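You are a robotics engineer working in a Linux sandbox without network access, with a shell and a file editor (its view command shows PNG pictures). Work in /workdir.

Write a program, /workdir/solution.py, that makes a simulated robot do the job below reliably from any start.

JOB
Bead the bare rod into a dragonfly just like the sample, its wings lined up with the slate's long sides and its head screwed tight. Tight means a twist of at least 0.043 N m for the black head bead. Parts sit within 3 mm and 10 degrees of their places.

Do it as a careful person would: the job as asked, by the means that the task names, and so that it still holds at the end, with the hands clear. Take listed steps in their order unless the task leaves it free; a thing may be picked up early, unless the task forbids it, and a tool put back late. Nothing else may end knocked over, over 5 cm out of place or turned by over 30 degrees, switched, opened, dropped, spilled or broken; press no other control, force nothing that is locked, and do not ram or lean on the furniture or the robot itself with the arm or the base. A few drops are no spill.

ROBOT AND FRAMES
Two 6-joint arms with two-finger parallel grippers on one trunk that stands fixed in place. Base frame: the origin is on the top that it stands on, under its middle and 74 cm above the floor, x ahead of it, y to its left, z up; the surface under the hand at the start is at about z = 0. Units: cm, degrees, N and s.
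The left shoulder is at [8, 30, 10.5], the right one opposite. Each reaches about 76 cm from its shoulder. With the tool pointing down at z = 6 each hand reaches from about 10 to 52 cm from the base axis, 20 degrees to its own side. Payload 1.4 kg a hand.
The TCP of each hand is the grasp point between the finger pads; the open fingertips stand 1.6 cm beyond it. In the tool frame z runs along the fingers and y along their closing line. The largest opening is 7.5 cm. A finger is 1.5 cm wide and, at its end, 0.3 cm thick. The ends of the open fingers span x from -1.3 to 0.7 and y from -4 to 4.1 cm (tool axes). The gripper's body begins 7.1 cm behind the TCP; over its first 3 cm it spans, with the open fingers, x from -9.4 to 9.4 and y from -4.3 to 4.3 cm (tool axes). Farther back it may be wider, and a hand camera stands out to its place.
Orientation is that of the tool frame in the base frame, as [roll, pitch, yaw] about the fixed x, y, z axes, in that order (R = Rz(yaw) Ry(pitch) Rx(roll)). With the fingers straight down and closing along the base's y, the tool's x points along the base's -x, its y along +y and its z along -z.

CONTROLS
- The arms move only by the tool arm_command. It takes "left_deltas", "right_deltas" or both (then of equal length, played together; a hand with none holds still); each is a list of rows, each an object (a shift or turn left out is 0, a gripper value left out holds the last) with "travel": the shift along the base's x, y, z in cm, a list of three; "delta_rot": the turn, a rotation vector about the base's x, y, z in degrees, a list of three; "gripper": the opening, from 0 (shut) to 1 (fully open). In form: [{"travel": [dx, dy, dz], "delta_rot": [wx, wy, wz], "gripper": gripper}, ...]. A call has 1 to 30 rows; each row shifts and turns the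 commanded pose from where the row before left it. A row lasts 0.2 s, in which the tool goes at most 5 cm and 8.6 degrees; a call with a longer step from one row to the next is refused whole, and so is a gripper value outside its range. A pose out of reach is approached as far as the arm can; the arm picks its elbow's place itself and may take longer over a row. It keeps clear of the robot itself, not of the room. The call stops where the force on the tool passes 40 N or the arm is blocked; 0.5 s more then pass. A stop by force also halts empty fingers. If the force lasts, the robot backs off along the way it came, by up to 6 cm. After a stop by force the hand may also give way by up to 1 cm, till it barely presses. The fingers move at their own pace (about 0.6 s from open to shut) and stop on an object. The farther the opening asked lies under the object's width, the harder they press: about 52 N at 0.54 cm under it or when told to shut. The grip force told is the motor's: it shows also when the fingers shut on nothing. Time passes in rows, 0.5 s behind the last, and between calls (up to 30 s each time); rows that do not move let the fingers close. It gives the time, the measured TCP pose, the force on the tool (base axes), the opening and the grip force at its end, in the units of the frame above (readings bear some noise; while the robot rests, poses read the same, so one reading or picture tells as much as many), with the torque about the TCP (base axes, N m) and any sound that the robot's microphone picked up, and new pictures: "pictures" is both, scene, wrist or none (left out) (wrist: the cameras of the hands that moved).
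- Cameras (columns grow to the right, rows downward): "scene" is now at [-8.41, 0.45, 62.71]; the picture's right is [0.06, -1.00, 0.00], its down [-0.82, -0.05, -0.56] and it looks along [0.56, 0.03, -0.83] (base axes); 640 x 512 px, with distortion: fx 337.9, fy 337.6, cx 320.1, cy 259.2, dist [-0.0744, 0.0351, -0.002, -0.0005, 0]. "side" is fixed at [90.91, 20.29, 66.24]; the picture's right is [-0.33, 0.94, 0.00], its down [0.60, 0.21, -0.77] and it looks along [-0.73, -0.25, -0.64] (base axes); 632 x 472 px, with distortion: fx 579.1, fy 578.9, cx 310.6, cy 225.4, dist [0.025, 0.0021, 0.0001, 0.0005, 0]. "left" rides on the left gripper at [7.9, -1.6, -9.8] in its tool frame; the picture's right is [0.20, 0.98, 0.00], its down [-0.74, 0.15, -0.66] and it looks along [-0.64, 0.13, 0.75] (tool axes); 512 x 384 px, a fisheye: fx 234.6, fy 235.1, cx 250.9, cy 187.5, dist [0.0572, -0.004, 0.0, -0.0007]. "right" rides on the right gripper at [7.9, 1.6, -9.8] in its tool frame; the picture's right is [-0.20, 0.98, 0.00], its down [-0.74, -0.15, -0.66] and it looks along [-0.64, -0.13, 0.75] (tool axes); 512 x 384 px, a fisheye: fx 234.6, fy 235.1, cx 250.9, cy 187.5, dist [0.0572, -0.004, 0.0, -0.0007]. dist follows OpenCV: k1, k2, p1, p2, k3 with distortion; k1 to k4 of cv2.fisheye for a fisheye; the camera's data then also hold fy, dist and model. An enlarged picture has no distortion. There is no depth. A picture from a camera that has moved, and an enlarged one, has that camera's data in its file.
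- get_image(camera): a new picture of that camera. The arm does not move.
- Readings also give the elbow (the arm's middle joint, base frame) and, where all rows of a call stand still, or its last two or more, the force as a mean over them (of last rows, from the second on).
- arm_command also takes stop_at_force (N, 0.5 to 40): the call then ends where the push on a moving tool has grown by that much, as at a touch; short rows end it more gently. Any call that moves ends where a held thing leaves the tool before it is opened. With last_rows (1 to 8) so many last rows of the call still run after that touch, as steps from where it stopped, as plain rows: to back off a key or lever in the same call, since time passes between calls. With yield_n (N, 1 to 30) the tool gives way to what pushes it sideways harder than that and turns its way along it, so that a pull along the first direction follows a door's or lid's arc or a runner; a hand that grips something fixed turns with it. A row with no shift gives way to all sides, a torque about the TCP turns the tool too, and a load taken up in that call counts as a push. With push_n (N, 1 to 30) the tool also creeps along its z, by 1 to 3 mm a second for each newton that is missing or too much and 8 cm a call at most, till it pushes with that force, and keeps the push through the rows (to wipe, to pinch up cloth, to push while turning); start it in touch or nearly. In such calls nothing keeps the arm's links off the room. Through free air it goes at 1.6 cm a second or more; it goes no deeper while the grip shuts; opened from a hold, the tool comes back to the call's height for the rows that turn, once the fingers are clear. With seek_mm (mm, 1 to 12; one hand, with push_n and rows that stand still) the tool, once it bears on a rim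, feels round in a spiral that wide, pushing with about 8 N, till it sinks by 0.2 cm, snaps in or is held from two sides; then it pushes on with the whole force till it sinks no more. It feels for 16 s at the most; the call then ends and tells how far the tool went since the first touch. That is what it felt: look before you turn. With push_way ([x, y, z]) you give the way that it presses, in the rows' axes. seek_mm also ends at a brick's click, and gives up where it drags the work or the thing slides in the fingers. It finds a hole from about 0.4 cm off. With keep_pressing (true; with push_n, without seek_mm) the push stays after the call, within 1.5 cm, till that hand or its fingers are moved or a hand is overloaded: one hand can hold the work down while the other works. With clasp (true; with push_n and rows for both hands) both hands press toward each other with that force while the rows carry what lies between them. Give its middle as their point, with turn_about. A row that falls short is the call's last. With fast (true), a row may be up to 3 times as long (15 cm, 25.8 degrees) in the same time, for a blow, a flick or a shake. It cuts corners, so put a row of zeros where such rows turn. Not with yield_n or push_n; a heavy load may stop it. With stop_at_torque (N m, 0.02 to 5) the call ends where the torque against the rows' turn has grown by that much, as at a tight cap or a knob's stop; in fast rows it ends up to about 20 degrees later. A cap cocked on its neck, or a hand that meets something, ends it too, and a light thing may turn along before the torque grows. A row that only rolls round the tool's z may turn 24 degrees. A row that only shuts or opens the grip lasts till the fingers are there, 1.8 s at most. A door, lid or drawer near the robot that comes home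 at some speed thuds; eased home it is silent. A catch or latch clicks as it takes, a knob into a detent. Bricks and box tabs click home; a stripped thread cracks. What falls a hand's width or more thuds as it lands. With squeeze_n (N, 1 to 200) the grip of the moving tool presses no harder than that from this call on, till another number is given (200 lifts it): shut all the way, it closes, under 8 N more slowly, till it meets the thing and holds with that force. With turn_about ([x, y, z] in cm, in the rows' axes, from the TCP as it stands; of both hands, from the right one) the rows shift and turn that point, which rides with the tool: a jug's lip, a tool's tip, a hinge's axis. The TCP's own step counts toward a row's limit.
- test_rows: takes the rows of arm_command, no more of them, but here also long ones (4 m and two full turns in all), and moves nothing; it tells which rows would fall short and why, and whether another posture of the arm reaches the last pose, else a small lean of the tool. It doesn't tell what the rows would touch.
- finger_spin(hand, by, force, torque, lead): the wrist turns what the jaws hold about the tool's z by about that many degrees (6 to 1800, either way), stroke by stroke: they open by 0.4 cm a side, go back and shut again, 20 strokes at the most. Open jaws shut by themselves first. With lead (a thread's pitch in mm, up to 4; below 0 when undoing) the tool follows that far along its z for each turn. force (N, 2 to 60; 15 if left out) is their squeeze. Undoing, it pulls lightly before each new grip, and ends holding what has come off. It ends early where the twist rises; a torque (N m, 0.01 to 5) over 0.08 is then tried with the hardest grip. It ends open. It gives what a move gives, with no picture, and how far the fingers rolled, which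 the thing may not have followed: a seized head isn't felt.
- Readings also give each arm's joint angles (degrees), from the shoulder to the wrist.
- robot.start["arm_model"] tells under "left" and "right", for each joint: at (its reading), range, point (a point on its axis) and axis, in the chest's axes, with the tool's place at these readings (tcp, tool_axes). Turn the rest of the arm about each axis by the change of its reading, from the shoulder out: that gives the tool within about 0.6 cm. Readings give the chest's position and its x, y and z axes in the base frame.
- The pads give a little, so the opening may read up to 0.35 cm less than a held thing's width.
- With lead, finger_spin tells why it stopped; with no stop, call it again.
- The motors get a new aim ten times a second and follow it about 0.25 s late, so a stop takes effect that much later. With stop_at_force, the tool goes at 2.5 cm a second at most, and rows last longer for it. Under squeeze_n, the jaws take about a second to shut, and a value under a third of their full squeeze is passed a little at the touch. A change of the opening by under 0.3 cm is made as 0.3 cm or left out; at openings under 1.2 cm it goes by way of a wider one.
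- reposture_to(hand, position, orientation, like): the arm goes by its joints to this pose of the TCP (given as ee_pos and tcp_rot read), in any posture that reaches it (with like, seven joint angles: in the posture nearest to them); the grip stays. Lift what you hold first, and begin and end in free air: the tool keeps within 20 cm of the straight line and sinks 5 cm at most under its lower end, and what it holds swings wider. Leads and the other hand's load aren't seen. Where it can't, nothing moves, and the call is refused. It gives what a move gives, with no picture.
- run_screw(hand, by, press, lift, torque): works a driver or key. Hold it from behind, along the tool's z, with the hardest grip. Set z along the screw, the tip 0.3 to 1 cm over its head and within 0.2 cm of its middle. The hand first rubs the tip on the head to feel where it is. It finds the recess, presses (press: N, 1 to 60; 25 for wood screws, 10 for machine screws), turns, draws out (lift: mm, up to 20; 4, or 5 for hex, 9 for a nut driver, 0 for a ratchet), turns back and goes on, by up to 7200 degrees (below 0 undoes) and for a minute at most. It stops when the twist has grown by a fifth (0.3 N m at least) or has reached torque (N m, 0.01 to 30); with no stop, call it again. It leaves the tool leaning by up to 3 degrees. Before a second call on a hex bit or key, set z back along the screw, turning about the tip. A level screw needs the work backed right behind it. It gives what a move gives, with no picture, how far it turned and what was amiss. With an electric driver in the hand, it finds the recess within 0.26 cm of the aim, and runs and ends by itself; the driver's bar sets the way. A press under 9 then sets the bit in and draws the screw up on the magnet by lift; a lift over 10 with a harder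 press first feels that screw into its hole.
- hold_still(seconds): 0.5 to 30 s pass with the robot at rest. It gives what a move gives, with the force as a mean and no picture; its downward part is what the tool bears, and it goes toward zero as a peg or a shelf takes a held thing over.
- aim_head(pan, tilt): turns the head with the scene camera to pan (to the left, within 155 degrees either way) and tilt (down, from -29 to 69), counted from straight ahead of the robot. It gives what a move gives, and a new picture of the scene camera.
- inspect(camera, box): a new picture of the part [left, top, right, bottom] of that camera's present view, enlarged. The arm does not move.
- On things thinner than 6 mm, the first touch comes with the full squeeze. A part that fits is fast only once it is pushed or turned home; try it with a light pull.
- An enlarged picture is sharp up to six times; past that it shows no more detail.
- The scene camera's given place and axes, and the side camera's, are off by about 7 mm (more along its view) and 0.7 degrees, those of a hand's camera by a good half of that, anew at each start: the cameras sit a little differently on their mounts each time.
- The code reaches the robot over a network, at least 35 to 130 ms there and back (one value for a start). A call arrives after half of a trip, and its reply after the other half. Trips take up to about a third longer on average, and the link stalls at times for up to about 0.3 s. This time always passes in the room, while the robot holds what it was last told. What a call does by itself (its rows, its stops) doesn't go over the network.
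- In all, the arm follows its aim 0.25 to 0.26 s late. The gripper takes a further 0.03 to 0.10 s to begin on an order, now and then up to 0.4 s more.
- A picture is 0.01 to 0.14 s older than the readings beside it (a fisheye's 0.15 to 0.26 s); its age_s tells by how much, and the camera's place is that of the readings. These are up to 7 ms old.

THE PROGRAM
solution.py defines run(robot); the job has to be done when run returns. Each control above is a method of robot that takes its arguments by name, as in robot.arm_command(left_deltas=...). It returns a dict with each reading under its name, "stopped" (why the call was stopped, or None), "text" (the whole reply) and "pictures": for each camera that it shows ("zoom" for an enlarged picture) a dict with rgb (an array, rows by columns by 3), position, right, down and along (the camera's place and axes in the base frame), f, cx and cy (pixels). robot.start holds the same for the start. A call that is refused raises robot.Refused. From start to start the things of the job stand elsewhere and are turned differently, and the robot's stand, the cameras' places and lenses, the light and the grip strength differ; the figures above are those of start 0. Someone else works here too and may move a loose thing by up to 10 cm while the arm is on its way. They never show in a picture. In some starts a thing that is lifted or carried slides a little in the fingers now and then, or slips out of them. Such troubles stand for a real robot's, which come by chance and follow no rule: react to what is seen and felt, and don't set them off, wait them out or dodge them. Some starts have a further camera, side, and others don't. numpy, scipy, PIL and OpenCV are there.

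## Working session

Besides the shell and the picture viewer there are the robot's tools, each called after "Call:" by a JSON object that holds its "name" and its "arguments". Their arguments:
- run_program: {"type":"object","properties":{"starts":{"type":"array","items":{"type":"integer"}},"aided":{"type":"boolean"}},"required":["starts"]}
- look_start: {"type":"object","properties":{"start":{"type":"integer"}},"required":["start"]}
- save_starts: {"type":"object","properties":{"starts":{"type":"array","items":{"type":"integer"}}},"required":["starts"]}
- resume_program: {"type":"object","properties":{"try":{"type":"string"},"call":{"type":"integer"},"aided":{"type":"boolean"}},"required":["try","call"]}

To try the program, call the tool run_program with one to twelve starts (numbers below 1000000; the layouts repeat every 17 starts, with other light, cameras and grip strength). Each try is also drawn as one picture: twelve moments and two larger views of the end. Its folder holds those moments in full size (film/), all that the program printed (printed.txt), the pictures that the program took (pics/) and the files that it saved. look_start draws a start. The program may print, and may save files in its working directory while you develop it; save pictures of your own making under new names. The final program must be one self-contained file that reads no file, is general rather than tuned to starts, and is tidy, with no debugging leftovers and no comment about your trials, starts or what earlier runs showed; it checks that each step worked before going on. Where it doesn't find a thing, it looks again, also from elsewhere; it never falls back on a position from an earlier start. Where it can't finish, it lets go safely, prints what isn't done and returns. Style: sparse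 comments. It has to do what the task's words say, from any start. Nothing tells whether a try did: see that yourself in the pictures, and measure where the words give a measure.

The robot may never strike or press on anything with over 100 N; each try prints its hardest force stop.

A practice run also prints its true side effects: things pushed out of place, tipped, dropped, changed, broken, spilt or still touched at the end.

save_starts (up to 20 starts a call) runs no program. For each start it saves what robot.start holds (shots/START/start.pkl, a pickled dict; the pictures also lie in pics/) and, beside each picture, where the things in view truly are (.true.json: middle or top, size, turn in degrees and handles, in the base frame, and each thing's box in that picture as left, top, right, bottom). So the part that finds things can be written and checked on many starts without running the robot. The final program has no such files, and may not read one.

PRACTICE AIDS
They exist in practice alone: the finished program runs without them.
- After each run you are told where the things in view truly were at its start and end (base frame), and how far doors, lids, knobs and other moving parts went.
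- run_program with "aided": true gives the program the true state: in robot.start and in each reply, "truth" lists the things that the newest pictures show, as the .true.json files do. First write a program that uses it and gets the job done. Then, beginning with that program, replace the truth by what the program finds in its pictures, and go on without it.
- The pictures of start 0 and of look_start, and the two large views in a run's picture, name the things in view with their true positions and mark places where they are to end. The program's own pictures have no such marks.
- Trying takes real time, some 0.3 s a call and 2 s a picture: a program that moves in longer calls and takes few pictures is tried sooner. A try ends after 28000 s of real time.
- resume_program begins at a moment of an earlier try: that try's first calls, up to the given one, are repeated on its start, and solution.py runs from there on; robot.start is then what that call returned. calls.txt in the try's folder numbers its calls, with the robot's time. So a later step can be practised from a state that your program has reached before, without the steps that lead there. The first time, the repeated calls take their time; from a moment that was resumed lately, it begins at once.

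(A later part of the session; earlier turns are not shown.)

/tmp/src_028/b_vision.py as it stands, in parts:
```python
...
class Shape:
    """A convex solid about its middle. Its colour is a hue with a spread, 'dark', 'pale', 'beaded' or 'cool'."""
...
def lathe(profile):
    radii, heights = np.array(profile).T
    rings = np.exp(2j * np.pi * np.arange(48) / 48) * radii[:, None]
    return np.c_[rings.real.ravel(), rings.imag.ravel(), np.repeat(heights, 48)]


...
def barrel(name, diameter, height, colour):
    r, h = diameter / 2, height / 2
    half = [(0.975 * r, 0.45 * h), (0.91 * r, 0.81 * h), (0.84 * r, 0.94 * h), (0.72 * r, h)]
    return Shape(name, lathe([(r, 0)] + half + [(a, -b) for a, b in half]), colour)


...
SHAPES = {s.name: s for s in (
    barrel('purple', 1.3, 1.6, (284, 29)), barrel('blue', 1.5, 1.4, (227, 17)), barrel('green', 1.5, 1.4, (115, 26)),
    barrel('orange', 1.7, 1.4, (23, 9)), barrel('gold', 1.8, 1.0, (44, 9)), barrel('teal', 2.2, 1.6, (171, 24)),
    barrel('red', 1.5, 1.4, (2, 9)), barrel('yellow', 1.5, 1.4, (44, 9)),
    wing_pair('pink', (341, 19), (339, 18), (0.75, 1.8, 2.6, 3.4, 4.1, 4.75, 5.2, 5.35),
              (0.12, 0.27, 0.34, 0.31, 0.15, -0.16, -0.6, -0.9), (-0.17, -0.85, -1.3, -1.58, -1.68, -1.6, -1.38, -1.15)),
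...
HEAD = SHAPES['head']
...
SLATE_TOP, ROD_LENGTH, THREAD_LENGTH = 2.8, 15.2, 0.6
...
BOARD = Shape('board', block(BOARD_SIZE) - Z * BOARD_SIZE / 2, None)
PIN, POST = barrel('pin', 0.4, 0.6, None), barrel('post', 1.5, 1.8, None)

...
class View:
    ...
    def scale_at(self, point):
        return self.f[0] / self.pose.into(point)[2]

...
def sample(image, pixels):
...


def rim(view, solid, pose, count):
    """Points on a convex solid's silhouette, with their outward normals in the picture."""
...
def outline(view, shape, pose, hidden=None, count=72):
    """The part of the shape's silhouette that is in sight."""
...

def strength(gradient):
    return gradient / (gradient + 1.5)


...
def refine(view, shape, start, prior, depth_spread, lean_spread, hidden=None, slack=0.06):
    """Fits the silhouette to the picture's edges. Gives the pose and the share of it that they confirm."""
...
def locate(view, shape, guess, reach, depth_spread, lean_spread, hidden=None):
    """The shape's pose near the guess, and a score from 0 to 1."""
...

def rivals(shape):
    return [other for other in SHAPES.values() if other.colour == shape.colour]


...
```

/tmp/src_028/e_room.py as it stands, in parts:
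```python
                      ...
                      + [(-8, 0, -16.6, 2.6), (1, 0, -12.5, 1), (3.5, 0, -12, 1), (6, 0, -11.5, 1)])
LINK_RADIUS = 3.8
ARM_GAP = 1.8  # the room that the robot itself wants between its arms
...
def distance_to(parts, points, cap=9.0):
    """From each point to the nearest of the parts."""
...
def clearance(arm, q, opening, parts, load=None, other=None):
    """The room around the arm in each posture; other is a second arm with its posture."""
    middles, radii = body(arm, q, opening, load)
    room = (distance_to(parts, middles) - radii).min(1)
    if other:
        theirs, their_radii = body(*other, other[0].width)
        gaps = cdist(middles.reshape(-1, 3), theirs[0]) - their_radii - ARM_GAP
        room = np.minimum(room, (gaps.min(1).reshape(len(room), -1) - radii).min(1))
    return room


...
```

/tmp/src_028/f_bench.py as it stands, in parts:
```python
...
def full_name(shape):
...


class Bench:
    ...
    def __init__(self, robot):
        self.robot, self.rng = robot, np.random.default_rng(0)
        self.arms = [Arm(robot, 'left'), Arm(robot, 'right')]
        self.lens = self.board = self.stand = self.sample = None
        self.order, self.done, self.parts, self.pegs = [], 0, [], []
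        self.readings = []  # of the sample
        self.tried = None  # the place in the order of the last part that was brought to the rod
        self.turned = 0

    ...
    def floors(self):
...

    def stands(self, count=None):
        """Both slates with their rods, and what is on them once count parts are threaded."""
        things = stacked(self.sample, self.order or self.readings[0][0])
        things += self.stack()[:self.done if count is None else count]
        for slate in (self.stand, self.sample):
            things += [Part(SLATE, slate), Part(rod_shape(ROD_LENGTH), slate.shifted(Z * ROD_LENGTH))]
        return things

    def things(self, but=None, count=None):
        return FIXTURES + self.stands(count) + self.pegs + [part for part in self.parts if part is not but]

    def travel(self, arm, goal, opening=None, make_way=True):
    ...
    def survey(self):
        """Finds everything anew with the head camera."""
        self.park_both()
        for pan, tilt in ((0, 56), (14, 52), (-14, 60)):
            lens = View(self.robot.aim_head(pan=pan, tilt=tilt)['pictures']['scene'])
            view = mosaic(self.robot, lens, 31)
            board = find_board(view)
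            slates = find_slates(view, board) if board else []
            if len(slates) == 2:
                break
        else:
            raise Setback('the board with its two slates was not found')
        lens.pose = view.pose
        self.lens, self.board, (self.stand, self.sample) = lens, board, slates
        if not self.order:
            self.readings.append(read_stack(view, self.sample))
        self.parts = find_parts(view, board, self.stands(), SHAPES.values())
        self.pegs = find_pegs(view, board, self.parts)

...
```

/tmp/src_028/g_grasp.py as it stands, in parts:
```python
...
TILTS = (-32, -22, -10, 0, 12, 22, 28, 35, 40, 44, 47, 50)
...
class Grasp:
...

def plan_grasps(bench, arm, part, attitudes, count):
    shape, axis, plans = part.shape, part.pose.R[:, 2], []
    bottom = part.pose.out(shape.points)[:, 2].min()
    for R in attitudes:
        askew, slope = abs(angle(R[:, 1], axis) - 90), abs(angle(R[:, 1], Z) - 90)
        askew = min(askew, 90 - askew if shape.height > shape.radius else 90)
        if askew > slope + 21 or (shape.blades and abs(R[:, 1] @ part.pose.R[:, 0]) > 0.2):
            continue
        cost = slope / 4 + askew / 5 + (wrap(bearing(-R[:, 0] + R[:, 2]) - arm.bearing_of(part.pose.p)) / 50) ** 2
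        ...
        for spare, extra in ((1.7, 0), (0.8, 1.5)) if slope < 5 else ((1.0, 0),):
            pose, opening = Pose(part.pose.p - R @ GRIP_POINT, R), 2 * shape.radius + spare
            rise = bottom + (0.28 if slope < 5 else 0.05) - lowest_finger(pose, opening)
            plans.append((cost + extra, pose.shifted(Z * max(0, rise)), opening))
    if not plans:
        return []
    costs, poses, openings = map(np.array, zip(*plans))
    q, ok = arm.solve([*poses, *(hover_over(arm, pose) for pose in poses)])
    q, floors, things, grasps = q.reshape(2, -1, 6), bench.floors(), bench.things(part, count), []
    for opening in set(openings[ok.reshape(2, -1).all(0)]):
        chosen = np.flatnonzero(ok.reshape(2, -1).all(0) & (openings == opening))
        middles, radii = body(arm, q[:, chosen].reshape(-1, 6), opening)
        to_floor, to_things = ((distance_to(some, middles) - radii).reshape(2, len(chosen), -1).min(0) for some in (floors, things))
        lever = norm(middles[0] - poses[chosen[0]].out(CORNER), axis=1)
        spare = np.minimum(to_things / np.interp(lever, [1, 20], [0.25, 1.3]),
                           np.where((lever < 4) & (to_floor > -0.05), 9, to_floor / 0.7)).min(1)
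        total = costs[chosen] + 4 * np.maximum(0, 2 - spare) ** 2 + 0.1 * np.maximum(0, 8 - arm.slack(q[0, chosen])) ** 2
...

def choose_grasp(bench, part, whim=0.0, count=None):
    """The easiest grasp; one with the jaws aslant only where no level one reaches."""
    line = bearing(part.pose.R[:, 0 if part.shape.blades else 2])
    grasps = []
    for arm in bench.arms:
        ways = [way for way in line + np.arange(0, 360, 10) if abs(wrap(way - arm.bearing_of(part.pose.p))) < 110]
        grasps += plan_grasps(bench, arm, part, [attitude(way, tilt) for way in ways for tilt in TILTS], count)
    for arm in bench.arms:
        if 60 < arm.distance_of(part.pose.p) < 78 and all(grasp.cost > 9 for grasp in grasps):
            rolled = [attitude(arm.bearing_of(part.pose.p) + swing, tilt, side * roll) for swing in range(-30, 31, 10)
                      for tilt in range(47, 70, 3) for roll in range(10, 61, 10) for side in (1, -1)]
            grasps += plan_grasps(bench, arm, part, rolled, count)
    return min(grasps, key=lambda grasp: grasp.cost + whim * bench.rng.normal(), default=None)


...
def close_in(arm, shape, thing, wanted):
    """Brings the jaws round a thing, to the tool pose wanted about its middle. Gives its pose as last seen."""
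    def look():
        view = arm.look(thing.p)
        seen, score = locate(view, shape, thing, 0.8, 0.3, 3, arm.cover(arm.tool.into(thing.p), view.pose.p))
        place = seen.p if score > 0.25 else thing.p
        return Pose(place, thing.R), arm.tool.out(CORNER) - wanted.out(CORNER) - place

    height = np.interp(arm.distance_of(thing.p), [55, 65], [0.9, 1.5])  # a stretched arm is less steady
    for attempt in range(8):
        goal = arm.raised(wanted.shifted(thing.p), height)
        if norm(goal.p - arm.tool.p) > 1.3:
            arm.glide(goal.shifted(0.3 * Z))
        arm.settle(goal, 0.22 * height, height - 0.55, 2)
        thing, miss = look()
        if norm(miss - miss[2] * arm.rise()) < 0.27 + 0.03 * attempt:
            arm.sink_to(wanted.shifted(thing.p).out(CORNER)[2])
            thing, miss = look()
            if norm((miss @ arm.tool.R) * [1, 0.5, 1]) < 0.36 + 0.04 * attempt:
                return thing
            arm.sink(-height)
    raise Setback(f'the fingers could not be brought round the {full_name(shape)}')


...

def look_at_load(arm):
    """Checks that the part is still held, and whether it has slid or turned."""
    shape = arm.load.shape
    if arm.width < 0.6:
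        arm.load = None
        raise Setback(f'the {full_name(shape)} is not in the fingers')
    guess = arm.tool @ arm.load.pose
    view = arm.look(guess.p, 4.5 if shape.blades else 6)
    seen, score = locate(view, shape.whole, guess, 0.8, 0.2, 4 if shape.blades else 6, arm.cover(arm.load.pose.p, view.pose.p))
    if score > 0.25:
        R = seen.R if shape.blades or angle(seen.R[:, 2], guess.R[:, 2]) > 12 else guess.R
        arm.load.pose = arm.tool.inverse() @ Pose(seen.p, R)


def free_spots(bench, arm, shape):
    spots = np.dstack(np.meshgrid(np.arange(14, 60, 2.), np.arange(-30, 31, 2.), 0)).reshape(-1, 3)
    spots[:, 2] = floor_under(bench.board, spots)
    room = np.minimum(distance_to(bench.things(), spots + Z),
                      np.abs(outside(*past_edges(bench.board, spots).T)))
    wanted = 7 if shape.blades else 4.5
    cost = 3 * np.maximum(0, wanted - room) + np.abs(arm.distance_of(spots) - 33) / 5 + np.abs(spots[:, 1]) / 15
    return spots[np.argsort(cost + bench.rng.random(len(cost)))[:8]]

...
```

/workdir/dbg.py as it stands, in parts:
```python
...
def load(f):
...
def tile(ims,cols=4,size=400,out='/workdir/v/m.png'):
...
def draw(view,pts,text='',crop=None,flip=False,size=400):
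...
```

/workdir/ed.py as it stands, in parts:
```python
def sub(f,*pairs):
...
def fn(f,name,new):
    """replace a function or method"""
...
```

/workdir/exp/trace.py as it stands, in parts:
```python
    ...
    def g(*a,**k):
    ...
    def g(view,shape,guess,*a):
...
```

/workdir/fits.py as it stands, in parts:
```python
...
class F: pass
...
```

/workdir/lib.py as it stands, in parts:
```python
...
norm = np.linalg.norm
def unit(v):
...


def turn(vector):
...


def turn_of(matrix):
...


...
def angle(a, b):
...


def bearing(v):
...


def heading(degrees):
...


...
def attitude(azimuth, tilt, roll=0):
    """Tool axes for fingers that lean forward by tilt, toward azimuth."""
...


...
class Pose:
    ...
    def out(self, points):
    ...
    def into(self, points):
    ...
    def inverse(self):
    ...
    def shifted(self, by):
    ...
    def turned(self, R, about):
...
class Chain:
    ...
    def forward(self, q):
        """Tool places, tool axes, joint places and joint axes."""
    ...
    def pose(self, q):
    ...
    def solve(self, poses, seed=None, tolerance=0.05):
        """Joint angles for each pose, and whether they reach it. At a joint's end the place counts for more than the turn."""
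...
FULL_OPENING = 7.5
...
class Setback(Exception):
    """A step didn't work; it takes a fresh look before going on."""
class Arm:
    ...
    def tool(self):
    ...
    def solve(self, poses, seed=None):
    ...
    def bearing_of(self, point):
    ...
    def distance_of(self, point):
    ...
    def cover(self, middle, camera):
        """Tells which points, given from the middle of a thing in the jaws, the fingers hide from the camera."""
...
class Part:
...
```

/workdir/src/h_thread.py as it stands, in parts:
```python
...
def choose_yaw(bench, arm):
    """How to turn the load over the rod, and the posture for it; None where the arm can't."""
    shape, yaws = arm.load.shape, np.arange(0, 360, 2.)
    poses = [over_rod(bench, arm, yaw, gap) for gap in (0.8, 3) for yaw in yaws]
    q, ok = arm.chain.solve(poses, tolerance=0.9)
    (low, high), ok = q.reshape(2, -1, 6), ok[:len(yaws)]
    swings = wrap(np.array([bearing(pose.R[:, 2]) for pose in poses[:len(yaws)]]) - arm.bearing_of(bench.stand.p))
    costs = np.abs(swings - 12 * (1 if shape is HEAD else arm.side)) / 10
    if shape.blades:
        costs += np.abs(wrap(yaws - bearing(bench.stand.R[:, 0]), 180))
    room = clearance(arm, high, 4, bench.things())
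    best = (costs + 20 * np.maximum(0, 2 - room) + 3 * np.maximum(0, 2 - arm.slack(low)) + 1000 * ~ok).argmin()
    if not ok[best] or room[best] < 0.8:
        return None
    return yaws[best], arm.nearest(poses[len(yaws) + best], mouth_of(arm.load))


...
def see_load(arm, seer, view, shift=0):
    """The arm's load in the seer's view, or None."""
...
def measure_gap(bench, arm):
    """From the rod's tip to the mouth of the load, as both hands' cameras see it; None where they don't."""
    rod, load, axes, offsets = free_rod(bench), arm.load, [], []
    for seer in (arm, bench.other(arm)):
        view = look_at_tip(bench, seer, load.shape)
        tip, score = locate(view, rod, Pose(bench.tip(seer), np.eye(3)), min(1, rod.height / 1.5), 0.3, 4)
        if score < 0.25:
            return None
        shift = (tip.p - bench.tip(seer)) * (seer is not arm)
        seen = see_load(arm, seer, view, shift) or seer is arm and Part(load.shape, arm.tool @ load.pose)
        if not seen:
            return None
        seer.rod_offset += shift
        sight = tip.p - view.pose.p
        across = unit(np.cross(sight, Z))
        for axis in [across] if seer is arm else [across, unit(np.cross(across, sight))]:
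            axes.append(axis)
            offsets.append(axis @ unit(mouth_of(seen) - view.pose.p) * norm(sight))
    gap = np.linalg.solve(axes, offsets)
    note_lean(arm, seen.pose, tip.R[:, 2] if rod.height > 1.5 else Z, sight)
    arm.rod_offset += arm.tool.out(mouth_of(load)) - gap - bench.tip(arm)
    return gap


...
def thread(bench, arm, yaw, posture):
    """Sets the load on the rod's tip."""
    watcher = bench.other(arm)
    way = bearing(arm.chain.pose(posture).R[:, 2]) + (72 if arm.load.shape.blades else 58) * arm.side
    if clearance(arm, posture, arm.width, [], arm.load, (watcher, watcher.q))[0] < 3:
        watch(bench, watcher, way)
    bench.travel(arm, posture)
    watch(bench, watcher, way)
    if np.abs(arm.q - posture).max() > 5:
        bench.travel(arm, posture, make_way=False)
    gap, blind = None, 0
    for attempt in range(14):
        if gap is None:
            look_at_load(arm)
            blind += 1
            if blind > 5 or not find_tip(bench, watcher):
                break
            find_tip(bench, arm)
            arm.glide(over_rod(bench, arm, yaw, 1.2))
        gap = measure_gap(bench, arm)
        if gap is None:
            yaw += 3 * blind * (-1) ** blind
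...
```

View /workdir/v/m.png

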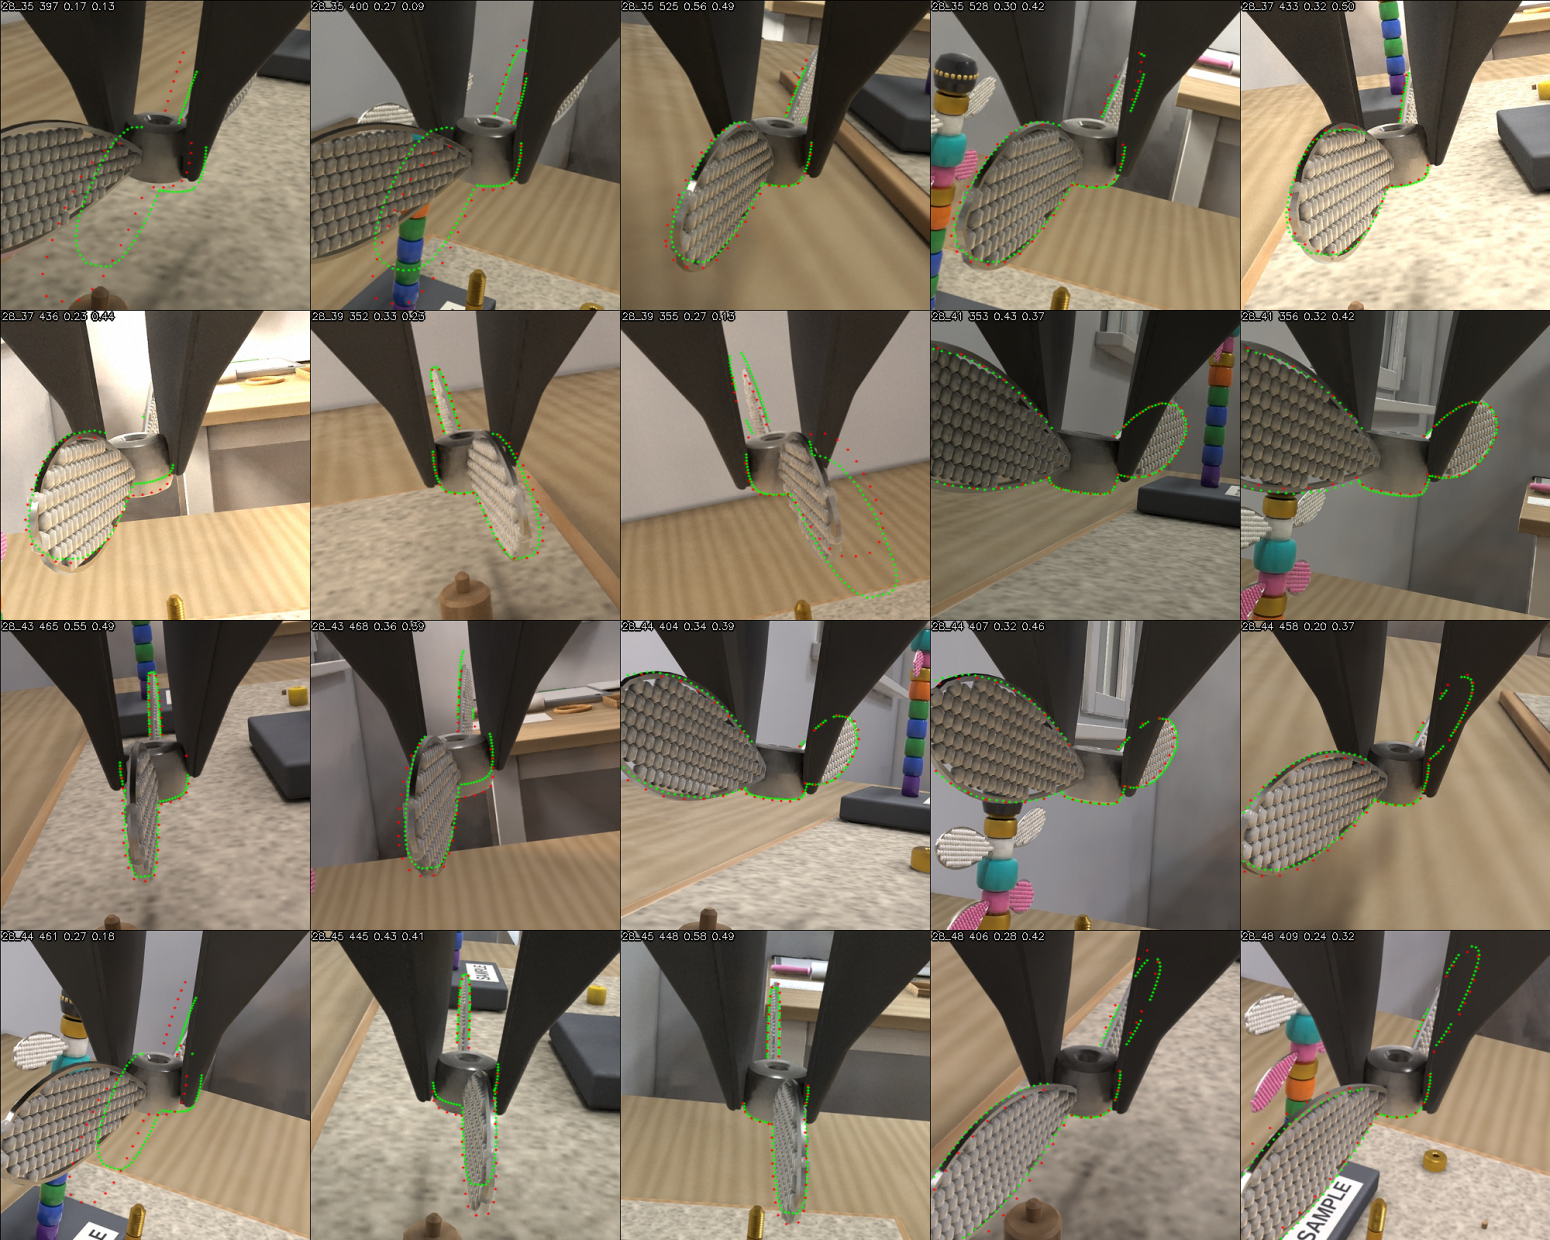

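```bash
cd /workdir; cat ed.py; cat src/d_survey.py
```

```text
def sub(f,*pairs):
    f='/workdir/'+f;s=open(f).read()
    for a,b in zip(pairs[::2],pairs[1::2]):
        assert s.count(a)==1,(f,s.count(a),a);s=s.replace(a,b)
    open(f,'w').write(s)
def fn(f,name,new):
    """replace a function or method"""
    import ast
    f='/workdir/'+f;s=open(f).read();L=s.split('\n')
    n=[x for x in ast.walk(ast.parse(s)) if isinstance(x,(ast.FunctionDef,ast.ClassDef)) and x.name==name];assert len(n)==1,name
    L[n[0].lineno-1:n[0].end_lineno]=new.strip('\n').split('\n') if new else []
    import re
    open(f,'w').write(re.sub(r'\n{4,}','\n\n\n','\n'.join(L)))
# ---------------------------------------------------------------- the table as the head camera sees it


def mosaic(robot, lens, half_width, f=1550):
    """One sharp picture of the table, pieced together from enlarged ones."""
    local = lens.pose.into([[x, y, 0] for x in (1, 84) for y in (-half_width, half_width)] + [[64, 0, 21]])
    flat = local[:, :2] / local[:, 2:] * f
    low, size = flat.min(0), np.ptp(flat, axis=0).astype(int)
    canvas = np.zeros((size[1], size[0], 3), np.float32)
    columns, rows = np.ceil(size / (0.92 * lens.size)).astype(int)
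    for cell in np.ndindex(columns, rows):
        middle = low + (np.array(cell) + 0.5) * size / [columns, rows]
        tile = enlarge(robot, 'scene', lens, lens.pose.out([*middle, f]), lens.size * lens.f / f)
        scale = f / tile.f
        cv2.warpAffine(tile.rgb * 255, np.c_[np.diag(scale), -low - scale * tile.centre], tuple(size), canvas,
                       borderMode=cv2.BORDER_TRANSPARENT)
    return View({'rgb': canvas, 'f': f, 'cx': -low[0], 'cy': -low[1]}, lens.pose)


@dataclass(eq=False)
class Part:
    shape: Shape
    pose: Pose  # z runs through the hole, x along the wings
    score: float = 1.0
    surveyed: bool = True  # its place is from the head camera


def rectangles(view, z, size):
    """Level poses of the patches of that size, at height z, that are cooler in colour than what lies around."""
    step, corner = 0.2, np.array([-4, -46, z])
    grid = corner + np.dstack(np.meshgrid(*[np.arange(0, 92, step)] * 2, 0))
    plan = sample(cv2.blur(view.likeness(FELT), (5, 5)), view.pixels(grid))
    plan = cv2.morphologyEx(plan, cv2.MORPH_CLOSE, np.ones((5, 5)))
    plan = cv2.morphologyEx(plan, cv2.MORPH_OPEN, cv2.getStructuringElement(cv2.MORPH_ELLIPSE, (11, 11)))
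    fits, found = [], []
    for threshold in np.arange(*np.percentile(plan, [5, 100]), 0.02):
        for contour in cv2.findContours(np.uint8(plan > threshold), cv2.RETR_EXTERNAL, cv2.CHAIN_APPROX_SIMPLE)[0]:
            middle, sides, yaw = cv2.minAreaRect(contour)
            misfit = norm(np.sort(sides)[::-1] * step / size[:2] - 1)
            misfit += 0.5 * (1 - cv2.contourArea(contour) / (np.prod(sides) + 1))
            fits.append((misfit, Pose(corner + np.r_[middle, 0] * step, turn(Z * (yaw + 90 * (sides[1] > sides[0]))))))
    for misfit, pose in sorted(fits, key=lambda fit: fit[0]):
        if misfit < 0.5 and all(norm(pose.p - other.p) > 0.9 * size[1] for other in found):
            found.append(pose)
    return found


def level(pose, z):
    return Pose(np.array([*pose.p[:2], z]), turn(Z * wrap(bearing(pose.R[:, 0]), 180)))


def find_board(view):
    """The board's pose. Since the board lies level, this also sets the camera's height and slant right."""
    for guess in rectangles(view, BOARD_SIZE[2], np.ptp(FELT.points, axis=0)):
        roughs = [refine(view, FELT, guess.shifted(guess.R @ [x, y, 0]), guess, 2, 2, slack=0.6)[0]
                  for x in (-1.2, 0, 1.2) for y in (-1.2, 0, 1.2)]
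        board, score = max((refine(view, FELT, rough, guess, 2, 2, slack=0.2) for rough in roughs), key=lambda fit: fit[1])
        if score > 0.15:
            slant = turn_between(board.R[:, 2], Z)
            board = board.turned(slant, view.pose.p)
            view.pose = view.pose.turned(slant, view.pose.p).shifted(Z * (BOARD_SIZE[2] - board.p[2]))
            return level(board, BOARD_SIZE[2])
    return None


def fit_slate(view, pose):
    for slack in (0.6, 0.6, 0.25):
        pose, score = refine(view, SLATE, pose, pose, 0.05, (1, 1, 5), slack=slack)
        pose = level(Pose(view.on_level(view.pixels(pose.p), SLATE_TOP), pose.R), SLATE_TOP)
    return pose, score


def find_slates(view, board):
    """Poses of the tops of the bare stand and of the sample's, which bears a label."""
    found = []
    for guess in rectangles(view, SLATE_TOP - SLATE_SIZE[2] / 2, SLATE_SIZE + 0.8):
        pose, score = fit_slate(view, level(guess, SLATE_TOP))
        face = np.dstack(np.meshgrid(np.linspace(-4, 4, 17), [-3, -2.5, -2, 2, 2.5, 3], 0))
        values = sample(view.hsv[..., 2], view.pixels(pose.out(face)))
        if score > 0.25 and floor_under(board, pose.p):
            found.append((np.percentile(values, 85) / (np.percentile(values, 25) + 0.01), pose))
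    return [pose for _, pose in sorted(found[:2], key=lambda f: f[0])]


def past_edges(board, point):
    """How far the point lies beyond the board's ends and beyond its sides."""
    return np.abs(board.into(point))[..., :2] - BOARD_SIZE[:2] / 2


def floor_under(board, point):
    return BOARD_SIZE[2] * (past_edges(board, point).max(-1) < 0.4)


def beside_board(board, part):
    """Where a bead on the table seems to reach into the board, shifts it clear."""
    past = past_edges(board, part.pose.p)
    if 0.4 <= past.max() < part.shape.radius + 0.1:
        outward = board.R[:, past.argmax()] * np.sign(board.into(part.pose.p)[past.argmax()])
        part.pose = part.pose.shifted(outward * (part.shape.radius + 0.1 - past.max()))
    return part


def stacked(slate, shapes):
    """The parts as they sit on a slate's rod."""
    tops = np.cumsum([s.height for s in shapes])
    return [Part(s, slate.shifted(Z * (top - s.height / 2))) for s, top in zip(shapes, tops)]


def blobs(view, shape, free):
    """Pixels that may be the middle of such a bead."""
    scale = view.f[0] / view.pose.p[2] * 0.8
    fit = view.likeness(shape)
    if shape.colour in ('dark', 'pale'):
        value = np.log(view.hsv[..., 2] + 0.1)
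        filled = cv2.morphologyEx(value, cv2.MORPH_CLOSE, np.ones((int(0.8 * scale),) * 2))
        near, far = (cv2.blur(filled, (int(k * shape.radius * scale),) * 2) for k in (1.3, 4))
        hole = cv2.blur(filled - value, (int(0.4 * scale),) * 2)
        peaks = (far - near if shape is HEAD else (near - far) * hole) * cv2.blur(fit, (int(scale),) * 2) * free
        least = 0.05 if shape is HEAD else 0.02
    else:
        mask = (fit > (0.62 if 15 < shape.colour[0] < 60 else 0.3)) * free
        peaks, least = cv2.GaussianBlur(mask.astype(np.float32), (0, 0), 0.5 * scale), 0.1
    rows, columns = np.nonzero((peaks > least) & (peaks == cv2.dilate(peaks, np.ones((int(2.2 * scale),) * 2))))
    return np.c_[columns, rows][np.argsort(-peaks[rows, columns])]


def find_parts(view, board, fixed, shapes):
    """Loose parts in the view; the silhouettes of the fixed ones are left out."""
    free = np.zeros(view.rgb.shape[:2], np.uint8)
    ground = view.on_level(np.dstack(np.meshgrid(*[np.arange(0, n, 4) for n in view.size])), 0)
    free |= cv2.resize(np.all(np.abs(ground[..., :2] - [43, 0]) < [40, 45], axis=2).astype(np.uint8), tuple(view.size))
    for part in fixed:
        for solid in (part.shape, *part.shape.blades):
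            points = part.pose.out(solid.points)
            if view.pose.into(points)[:, 2].min() > 3:
                hull = cv2.convexHull(view.pixels(points).astype(np.int32))
                cv2.fillConvexPoly(free, hull, 0)
                cv2.polylines(free, [hull], True, 0, int(0.5 * view.scale_at(part.pose.p)) + 1)
    found = []
    for shape in shapes:
        for pixel in blobs(view, shape, free)[:25 if shape is HEAD else 8]:
            rest = 1.9 if shape.blades else shape.height / 2
            middle = view.on_level(pixel, floor_under(board, view.on_level(pixel, rest + 0.8)) + rest)
            near = view.around(middle, 8 if shape.blades else 3)
            if shape.blades:
                pose, score = locate(near, shape, Pose(middle, np.eye(3)), 0.5, 0.3, 2)
                pose, blades = wing_direction(near, shape, pose)
                score = 0.5 * score + 0.3 * hole_contrast(near, shape, pose) + blades
            elif shape is HEAD and near.around(middle, 1.2).likeness(SHAPES['gold']).max() < 0.35:
                continue
            else:
                pose, score = identify(near, shape, Pose(middle, np.eye(3)), 0.6, 0.2, 2)
            found.append(beside_board(board, Part(shape, at_rest(pose), score)))
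    return distinct(found)


def distinct(parts):
    kept = []
    for part in sorted(parts, key=lambda p: -p.score):
        single = part.shape is HEAD or part.shape.blades
        if part.score > 0.3 and all(norm(part.pose.p - k.pose.p) > 1.2 and not (single and k.shape is part.shape) for k in kept):
            kept.append(part)
    return kept


def find_pegs(view, board, parts):
    """The empty pins and posts that stand on the felt."""
    step, half = 0.1, FELT.points.max(0) - 1
    grid = board.out(np.dstack(np.meshgrid(np.arange(-half[0], half[0], step), np.arange(-half[1], half[1], step), 0.3)))
    plan = sample(view.likeness(FELT), view.pixels(grid))
    _, _, boxes, middles = cv2.connectedComponentsWithStats(np.uint8(plan < np.median(plan) - 0.2))
    pegs = []
    for box, middle in zip(boxes[1:], middles[1:].astype(int)):
        shape, spot = PIN if box[2:4].min() * step < 0.8 else POST, grid[middle[1], middle[0]]
        spot = view.on_level(view.pixels(spot), BOARD_SIZE[2] + shape.height / 2)
        if box[4] > 3 and box[2:4].max() * step < 3.5 and all(norm((p.pose.p - spot)[:2]) > 0.9 for p in parts):
            pegs.append(Part(shape, Pose(spot, np.eye(3))))
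    return pegs


def read_stack(view, slate):
    """The parts on a slate's rod from the foot up to the head, and how well the least clear of them fits."""
    length = ROD_LENGTH - THREAD_LENGTH
    head, _ = locate(view, HEAD, slate.shifted(Z * (length + HEAD.height / 2)), 1.5, 0.1, 1)
    axis = (head.p - slate.p) / (length + HEAD.height / 2)
    ring = np.array([heading(bearing(view.pose.p - slate.p) + a) for a in np.linspace(-55, 55, 11)])
    notches, readings = round(length / 0.2), []
    for shift in np.arange(-0.3, 0.35, 0.15):
        best = {0: []}
        for notch in range(notches):
            for shape in [s for s in SHAPES.values() if s is not HEAD and notch in best]:
                heights = shift + 0.2 * notch + shape.height * np.linspace(0.15, 0.7, 5)
                colour = sample(view.likeness(shape), view.pixels(slate.p + shape.radius * ring + heights[:, None, None] * axis))
                stack = best[notch] + [(shape, np.minimum(colour / (0.95 if shape.colour == 'pale' else 0.4), 1).mean())]
                top = notch + round(shape.height / 0.2)
                best[top] = max(stack, best.get(top, stack), key=stack_fit)
        readings.append(best[notches])
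    stack = max(readings, key=stack_fit)
    return [shape for shape, _ in stack] + [HEAD], min(fit for _, fit in stack)


def stack_fit(stack):
    return sum(shape.height * fit - 0.05 for shape, fit in stack)
```

```bash
cd /workdir; cat > /tmp/e1.py <<'E'
from ed import *
sub('src/b_vision.py',"PIN, POST = barrel('pin', 0.4, 0.6, None), barrel('post', 1.5, 1.8, None)",
"PIN, POST = barrel('pin', 0.4, 0.6, None), barrel('post', 1.5, 1.9, None)\nPEDESTAL = Shape('pedestal', lathe([(0.7, -0.69), (0.7, 0.69)]), (29, 12))  # of a post, what shows under the wings",
"def strength(gradient):",'''def screen(view, solids, pose, origin):
    """Tells which points, given from the origin, are in line with the solids."""
    rims = [rim(view, solid, pose, 48) for solid in solids]

    def hidden(offsets):
        pixels = view.pixels(origin + offsets)
        beyond = [(pixels @ normals.T - np.sum(view.pixels(spots) * normals, 1)).max(1) for spots, normals in rims]
        return np.min(beyond, 0) < 0.08 * view.scale_at(pose.p)

    return hidden


def strength(gradient):''',
"def rivals(shape):",'''def locate_pale_hub(view, shape, guess, hidden):
    """A pale hub hardly stands out from the felt, so its post leads to it where it sits on one."""
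    foot = Pose(guess.p - Z * (shape.height + PEDESTAL.height) / 2, np.eye(3))
    seen, score = locate(view, PEDESTAL, foot, 0.6, 0.15, 1, screen(view, (shape, *shape.blades), guess, foot.p))
    if score > 0.27:
        return guess.shifted(seen.p - foot.p), score
    return locate(view, shape, guess, 0.35, 0.03, 2, hidden)


def rivals(shape):''')
sub('src/g_grasp.py',"""        seen, score = locate(view, shape, thing, 0.8, 0.3, 3, arm.cover(arm.tool.into(thing.p), view.pose.p))
""","""        hidden = arm.cover(arm.tool.into(thing.p), view.pose.p)
        if shape.colour == 'pale':
            seen, score = locate_pale_hub(view, shape, first, hidden)
        else:
            seen, score = locate(view, shape, thing, 0.8, 0.3, 3, hidden)
""","""    height = np.interp(arm.distance_of(thing.p), [55, 65], [0.9, 1.5])  # a stretched arm is less steady
""","""    first = thing
    height = np.interp(arm.distance_of(thing.p), [55, 65], [0.9, 1.5])  # a stretched arm is less steady
""",
"def choose_grasp(bench, part, whim=0.0, count=None):","def choose_grasp(bench, part):",
"for tilt in TILTS], count)","for tilt in TILTS])","rolled, count)","rolled)",
"def plan_grasps(bench, arm, part, attitudes, count):","def plan_grasps(bench, arm, part, attitudes):","bench.things(part, count)","bench.things(part)",
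"grasp.cost + whim * bench","grasp.cost + bench.whim * bench")
fn('src/g_grasp.py','look_at_load','''
def look_at_load(arm):
    """Checks that the part is still held, and whether it has slid or turned."""
    shape = arm.load.shape
    if arm.width < 0.6:
        arm.load = None
        raise Setback(f'the fingers have lost the {full_name(shape)}')
    guess = arm.tool @ arm.load.pose
    view = arm.look(guess.p, 4.5 if shape.blades else 6)
    hidden = arm.cover(arm.load.pose.p, view.pose.p)
    if shape.blades:
        starts = [guess @ Pose(0 * Z, turn(Z * yaw)) for yaw in np.arange(-24, 25, 1.5)]
        fits = [refine(view, shape.whole, start, start, 0.05, 2, hidden, 0.12) for start in starts]
        seen, score = max(fits, key=lambda fit: fit[1] - abs(arm.tool.into(fit[0].p)[1]) / 2)
        seen = guess @ Pose(0 * Z, turn(Z * bearing(guess.R.T @ seen.R[:, 0])))
    else:
        seen, score = locate(view, shape, guess, 0.8, 0.2, 6, hidden)
        seen.R = seen.R if angle(seen.R[:, 2], guess.R[:, 2]) > 12 else guess.R
    if score > 0.25:
        held = arm.tool.inverse() @ seen
        arm.load.pose = Pose(np.clip(held.p, [-9, -0.1, -9], [9, 0.1, 9]), held.R)
''')
sub('src/f_bench.py',"self.turned = 0","self.turned, self.tight = 0, False  # of the head\n        self.whim = 0  # how much chance goes into choices, so that what failed is tried in another way",
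"def stands(self, count=None):","def stands(self):",'and what is on them once count parts are threaded."""','and what is on them."""',
"[:self.done if count is None else count]","[:self.done]","def things(self, but=None, count=None):","def things(self, but=None):","self.stands(count)","self.stands()")
sub('src/e_room.py',"""    room = (distance_to(parts, middles) - radii).min(1)
""","""    to_shoulder = norm(middles - arm.chain.forward(q)[2][:, 1:2], axis=2) - SHOULDER_RADIUS
    room = (np.minimum(distance_to(parts, middles), np.where(radii < LINK_RADIUS, to_shoulder, 99)) - radii).min(1)
""","LINK_RADIUS = 3.8","LINK_RADIUS, SHOULDER_RADIUS = 3.8, 4.5")
fn('src/h_thread.py','watch','''
def clutter(bench, arm, poses):
    """From 0 to 1 for each pose of the tool: how nearly the sample stands behind the rod for its camera."""
    sights = unit(np.array([bench.stand.p - pose.out(arm.mount.p) for pose in poses]) * [1, 1, 0])
    apart = bench.sample.p - bench.stand.p
    return np.interp(np.abs(np.cross(sights, apart)[:, 2]), [2.5, 4, 8], [1, 0.2, 0]) * (sights @ apart > 0)


def watch(bench, arm, way=None, other=None):
    """Brings the arm's camera level with the rod's tip, looking about that way."""
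    tip = bench.stand.p + Z * ROD_LENGTH
    way = arm.bearing_of(tip) + 14 * arm.side if way is None else way
    poses = [Pose(tip - distance * heading(azimuth) + 2.5 * Z, attitude(azimuth, tilt))
             for azimuth in way + arm.side * (np.array([0, -10, 10, -20, 20, -30, -45]) - 14 * bench.whim)
             for tilt in (45, 52, 37, 60, 70) for distance in (14, 17, 12)]
    q, ok = arm.solve(poses)
    room = np.where(ok, clearance(arm, q, FULL_OPENING, bench.floors() + bench.things()), -9)
    if room.max() < 1.5:
        raise Setback(f'the {arm.name} hand has no place to watch the rod from')
    merits = np.minimum(room, 3) - 9 * (room < 1.5) - clutter(bench, arm, poses) - np.arange(len(poses)) / 100
    if other:
        merits += np.minimum(clearance(arm, q, FULL_OPENING, [], None, other), 4.5) / 4
    best = merits.argmax()
    if norm(arm.tool.p - poses[best].p) > 1.5 or not arm.watching:
        bench.travel(arm, q[best], FULL_OPENING)
        arm.watching = True
''')
sub('src/h_thread.py',"(1 if shape is HEAD else arm.side)) / 10","(1 if shape is HEAD else arm.side)) / 10 + 2 * clutter(bench, arm, poses[:len(yaws)])",
"""        watch(bench, watcher, way)
    bench.travel(arm, posture)
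    watch(bench, watcher, way)""","""        watch(bench, watcher, way, (arm, posture))
    bench.travel(arm, posture)
    watch(bench, watcher, way, (arm, posture))""",
"""        seen = see_load(arm, seer, view, shift) or seer is arm and Part(load.shape, arm.tool @ load.pose)
        if not seen:
            return None
""","""        seen = None if seer is arm and load.shape.blades else see_load(arm, seer, view, shift)
        if seer is arm and not (seen and abs(arm.tool.into(seen.pose.p)[1]) < 0.2):
            seen = Part(load.shape, arm.tool @ load.pose)
        if not seen:
            return None
""")
E
python /tmp/e1.py 2>&1 || PYTHONPATH=. python /tmp/e1.py; python build.py; cat > t33.py <<'E'
from fits import *
import sys,time
ims=[]
for run in sys.argv[2:]:
    k=0
    for x in fits(run):
        if x.shape.name!=sys.argv[1]:continue
        if x.caller=='examine':k=0;j=0
        if x.caller=='look_at_load':
            k+=1
            if k==1:a=F();a.load=Part(SHAPES[x.shape.name],x.tool.inverse()@x.guess)
            if k>2:continue
            v=x.view();a.tool=x.tool;a.width=x.width;a.look=lambda *_:v;a.cover=lambda *k:Arm.cover(a,*k);t0=time.time()
            look_at_load(a);print(run,x.call,round(90-angle(a.load.pose.R[:,0],Y),1),round(time.time()-t0,2),end=' | ')
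        if x.caller=='see_load' and norm(x.guess.p-x.cam.p)>19:
            j+=1
            if j>2:continue
            v=x.view();g=Pose(x.guess.p,x.tool.R@a.load.pose.R);p,s=locate(v,x.shape,g,*x.args,x.hidden)
            ims.append(dbg.draw(v,[v.pixels(outline(v,x.shape,p,x.hidden)[0])[::2]],f'{run} {x.call} {s:.2f} ({x.score:.2f}) d{(p.p-g.p)@unit(g.p-x.cam.p):.1f}\n{turn_of(g.R.T@p.R).round()}',crop=.75,flip=v.pose.R[2,1]>0,size=400))
dbg.tile(ims[:20],5,310)
E
rm -f v/m.png; python t33.py white 28_{35,37,39,41,43,44,45,48}
```

```text
28_35 397 -19.0 0.51 | 28_35 400 -17.9 0.47 | 28_35 525 -0.3 0.47 | 28_35 528 -3.3 0.47 | 28_37 433 -18.7 0.48 | 28_37 436 -18.8 0.46 | 28_39 352 0.2 0.52 | 28_39 355 0.2 0.52 | 28_41 353 -21.0 0.51 | 28_41 356 -20.4 0.51 | 28_43 465 -10.9 0.47 | 28_43 468 -13.5 0.47 | 28_44 404 -14.5 0.47 | 28_44 407 -15.2 0.58 | 28_44 458 -10.7 0.65 | 28_44 461 -13.7 0.72 | 28_45 445 10.3 0.55 | 28_45 448 10.3 0.52 | 28_48 406 -9.0 0.43 | 28_48 409 -9.2 0.41 | 
```

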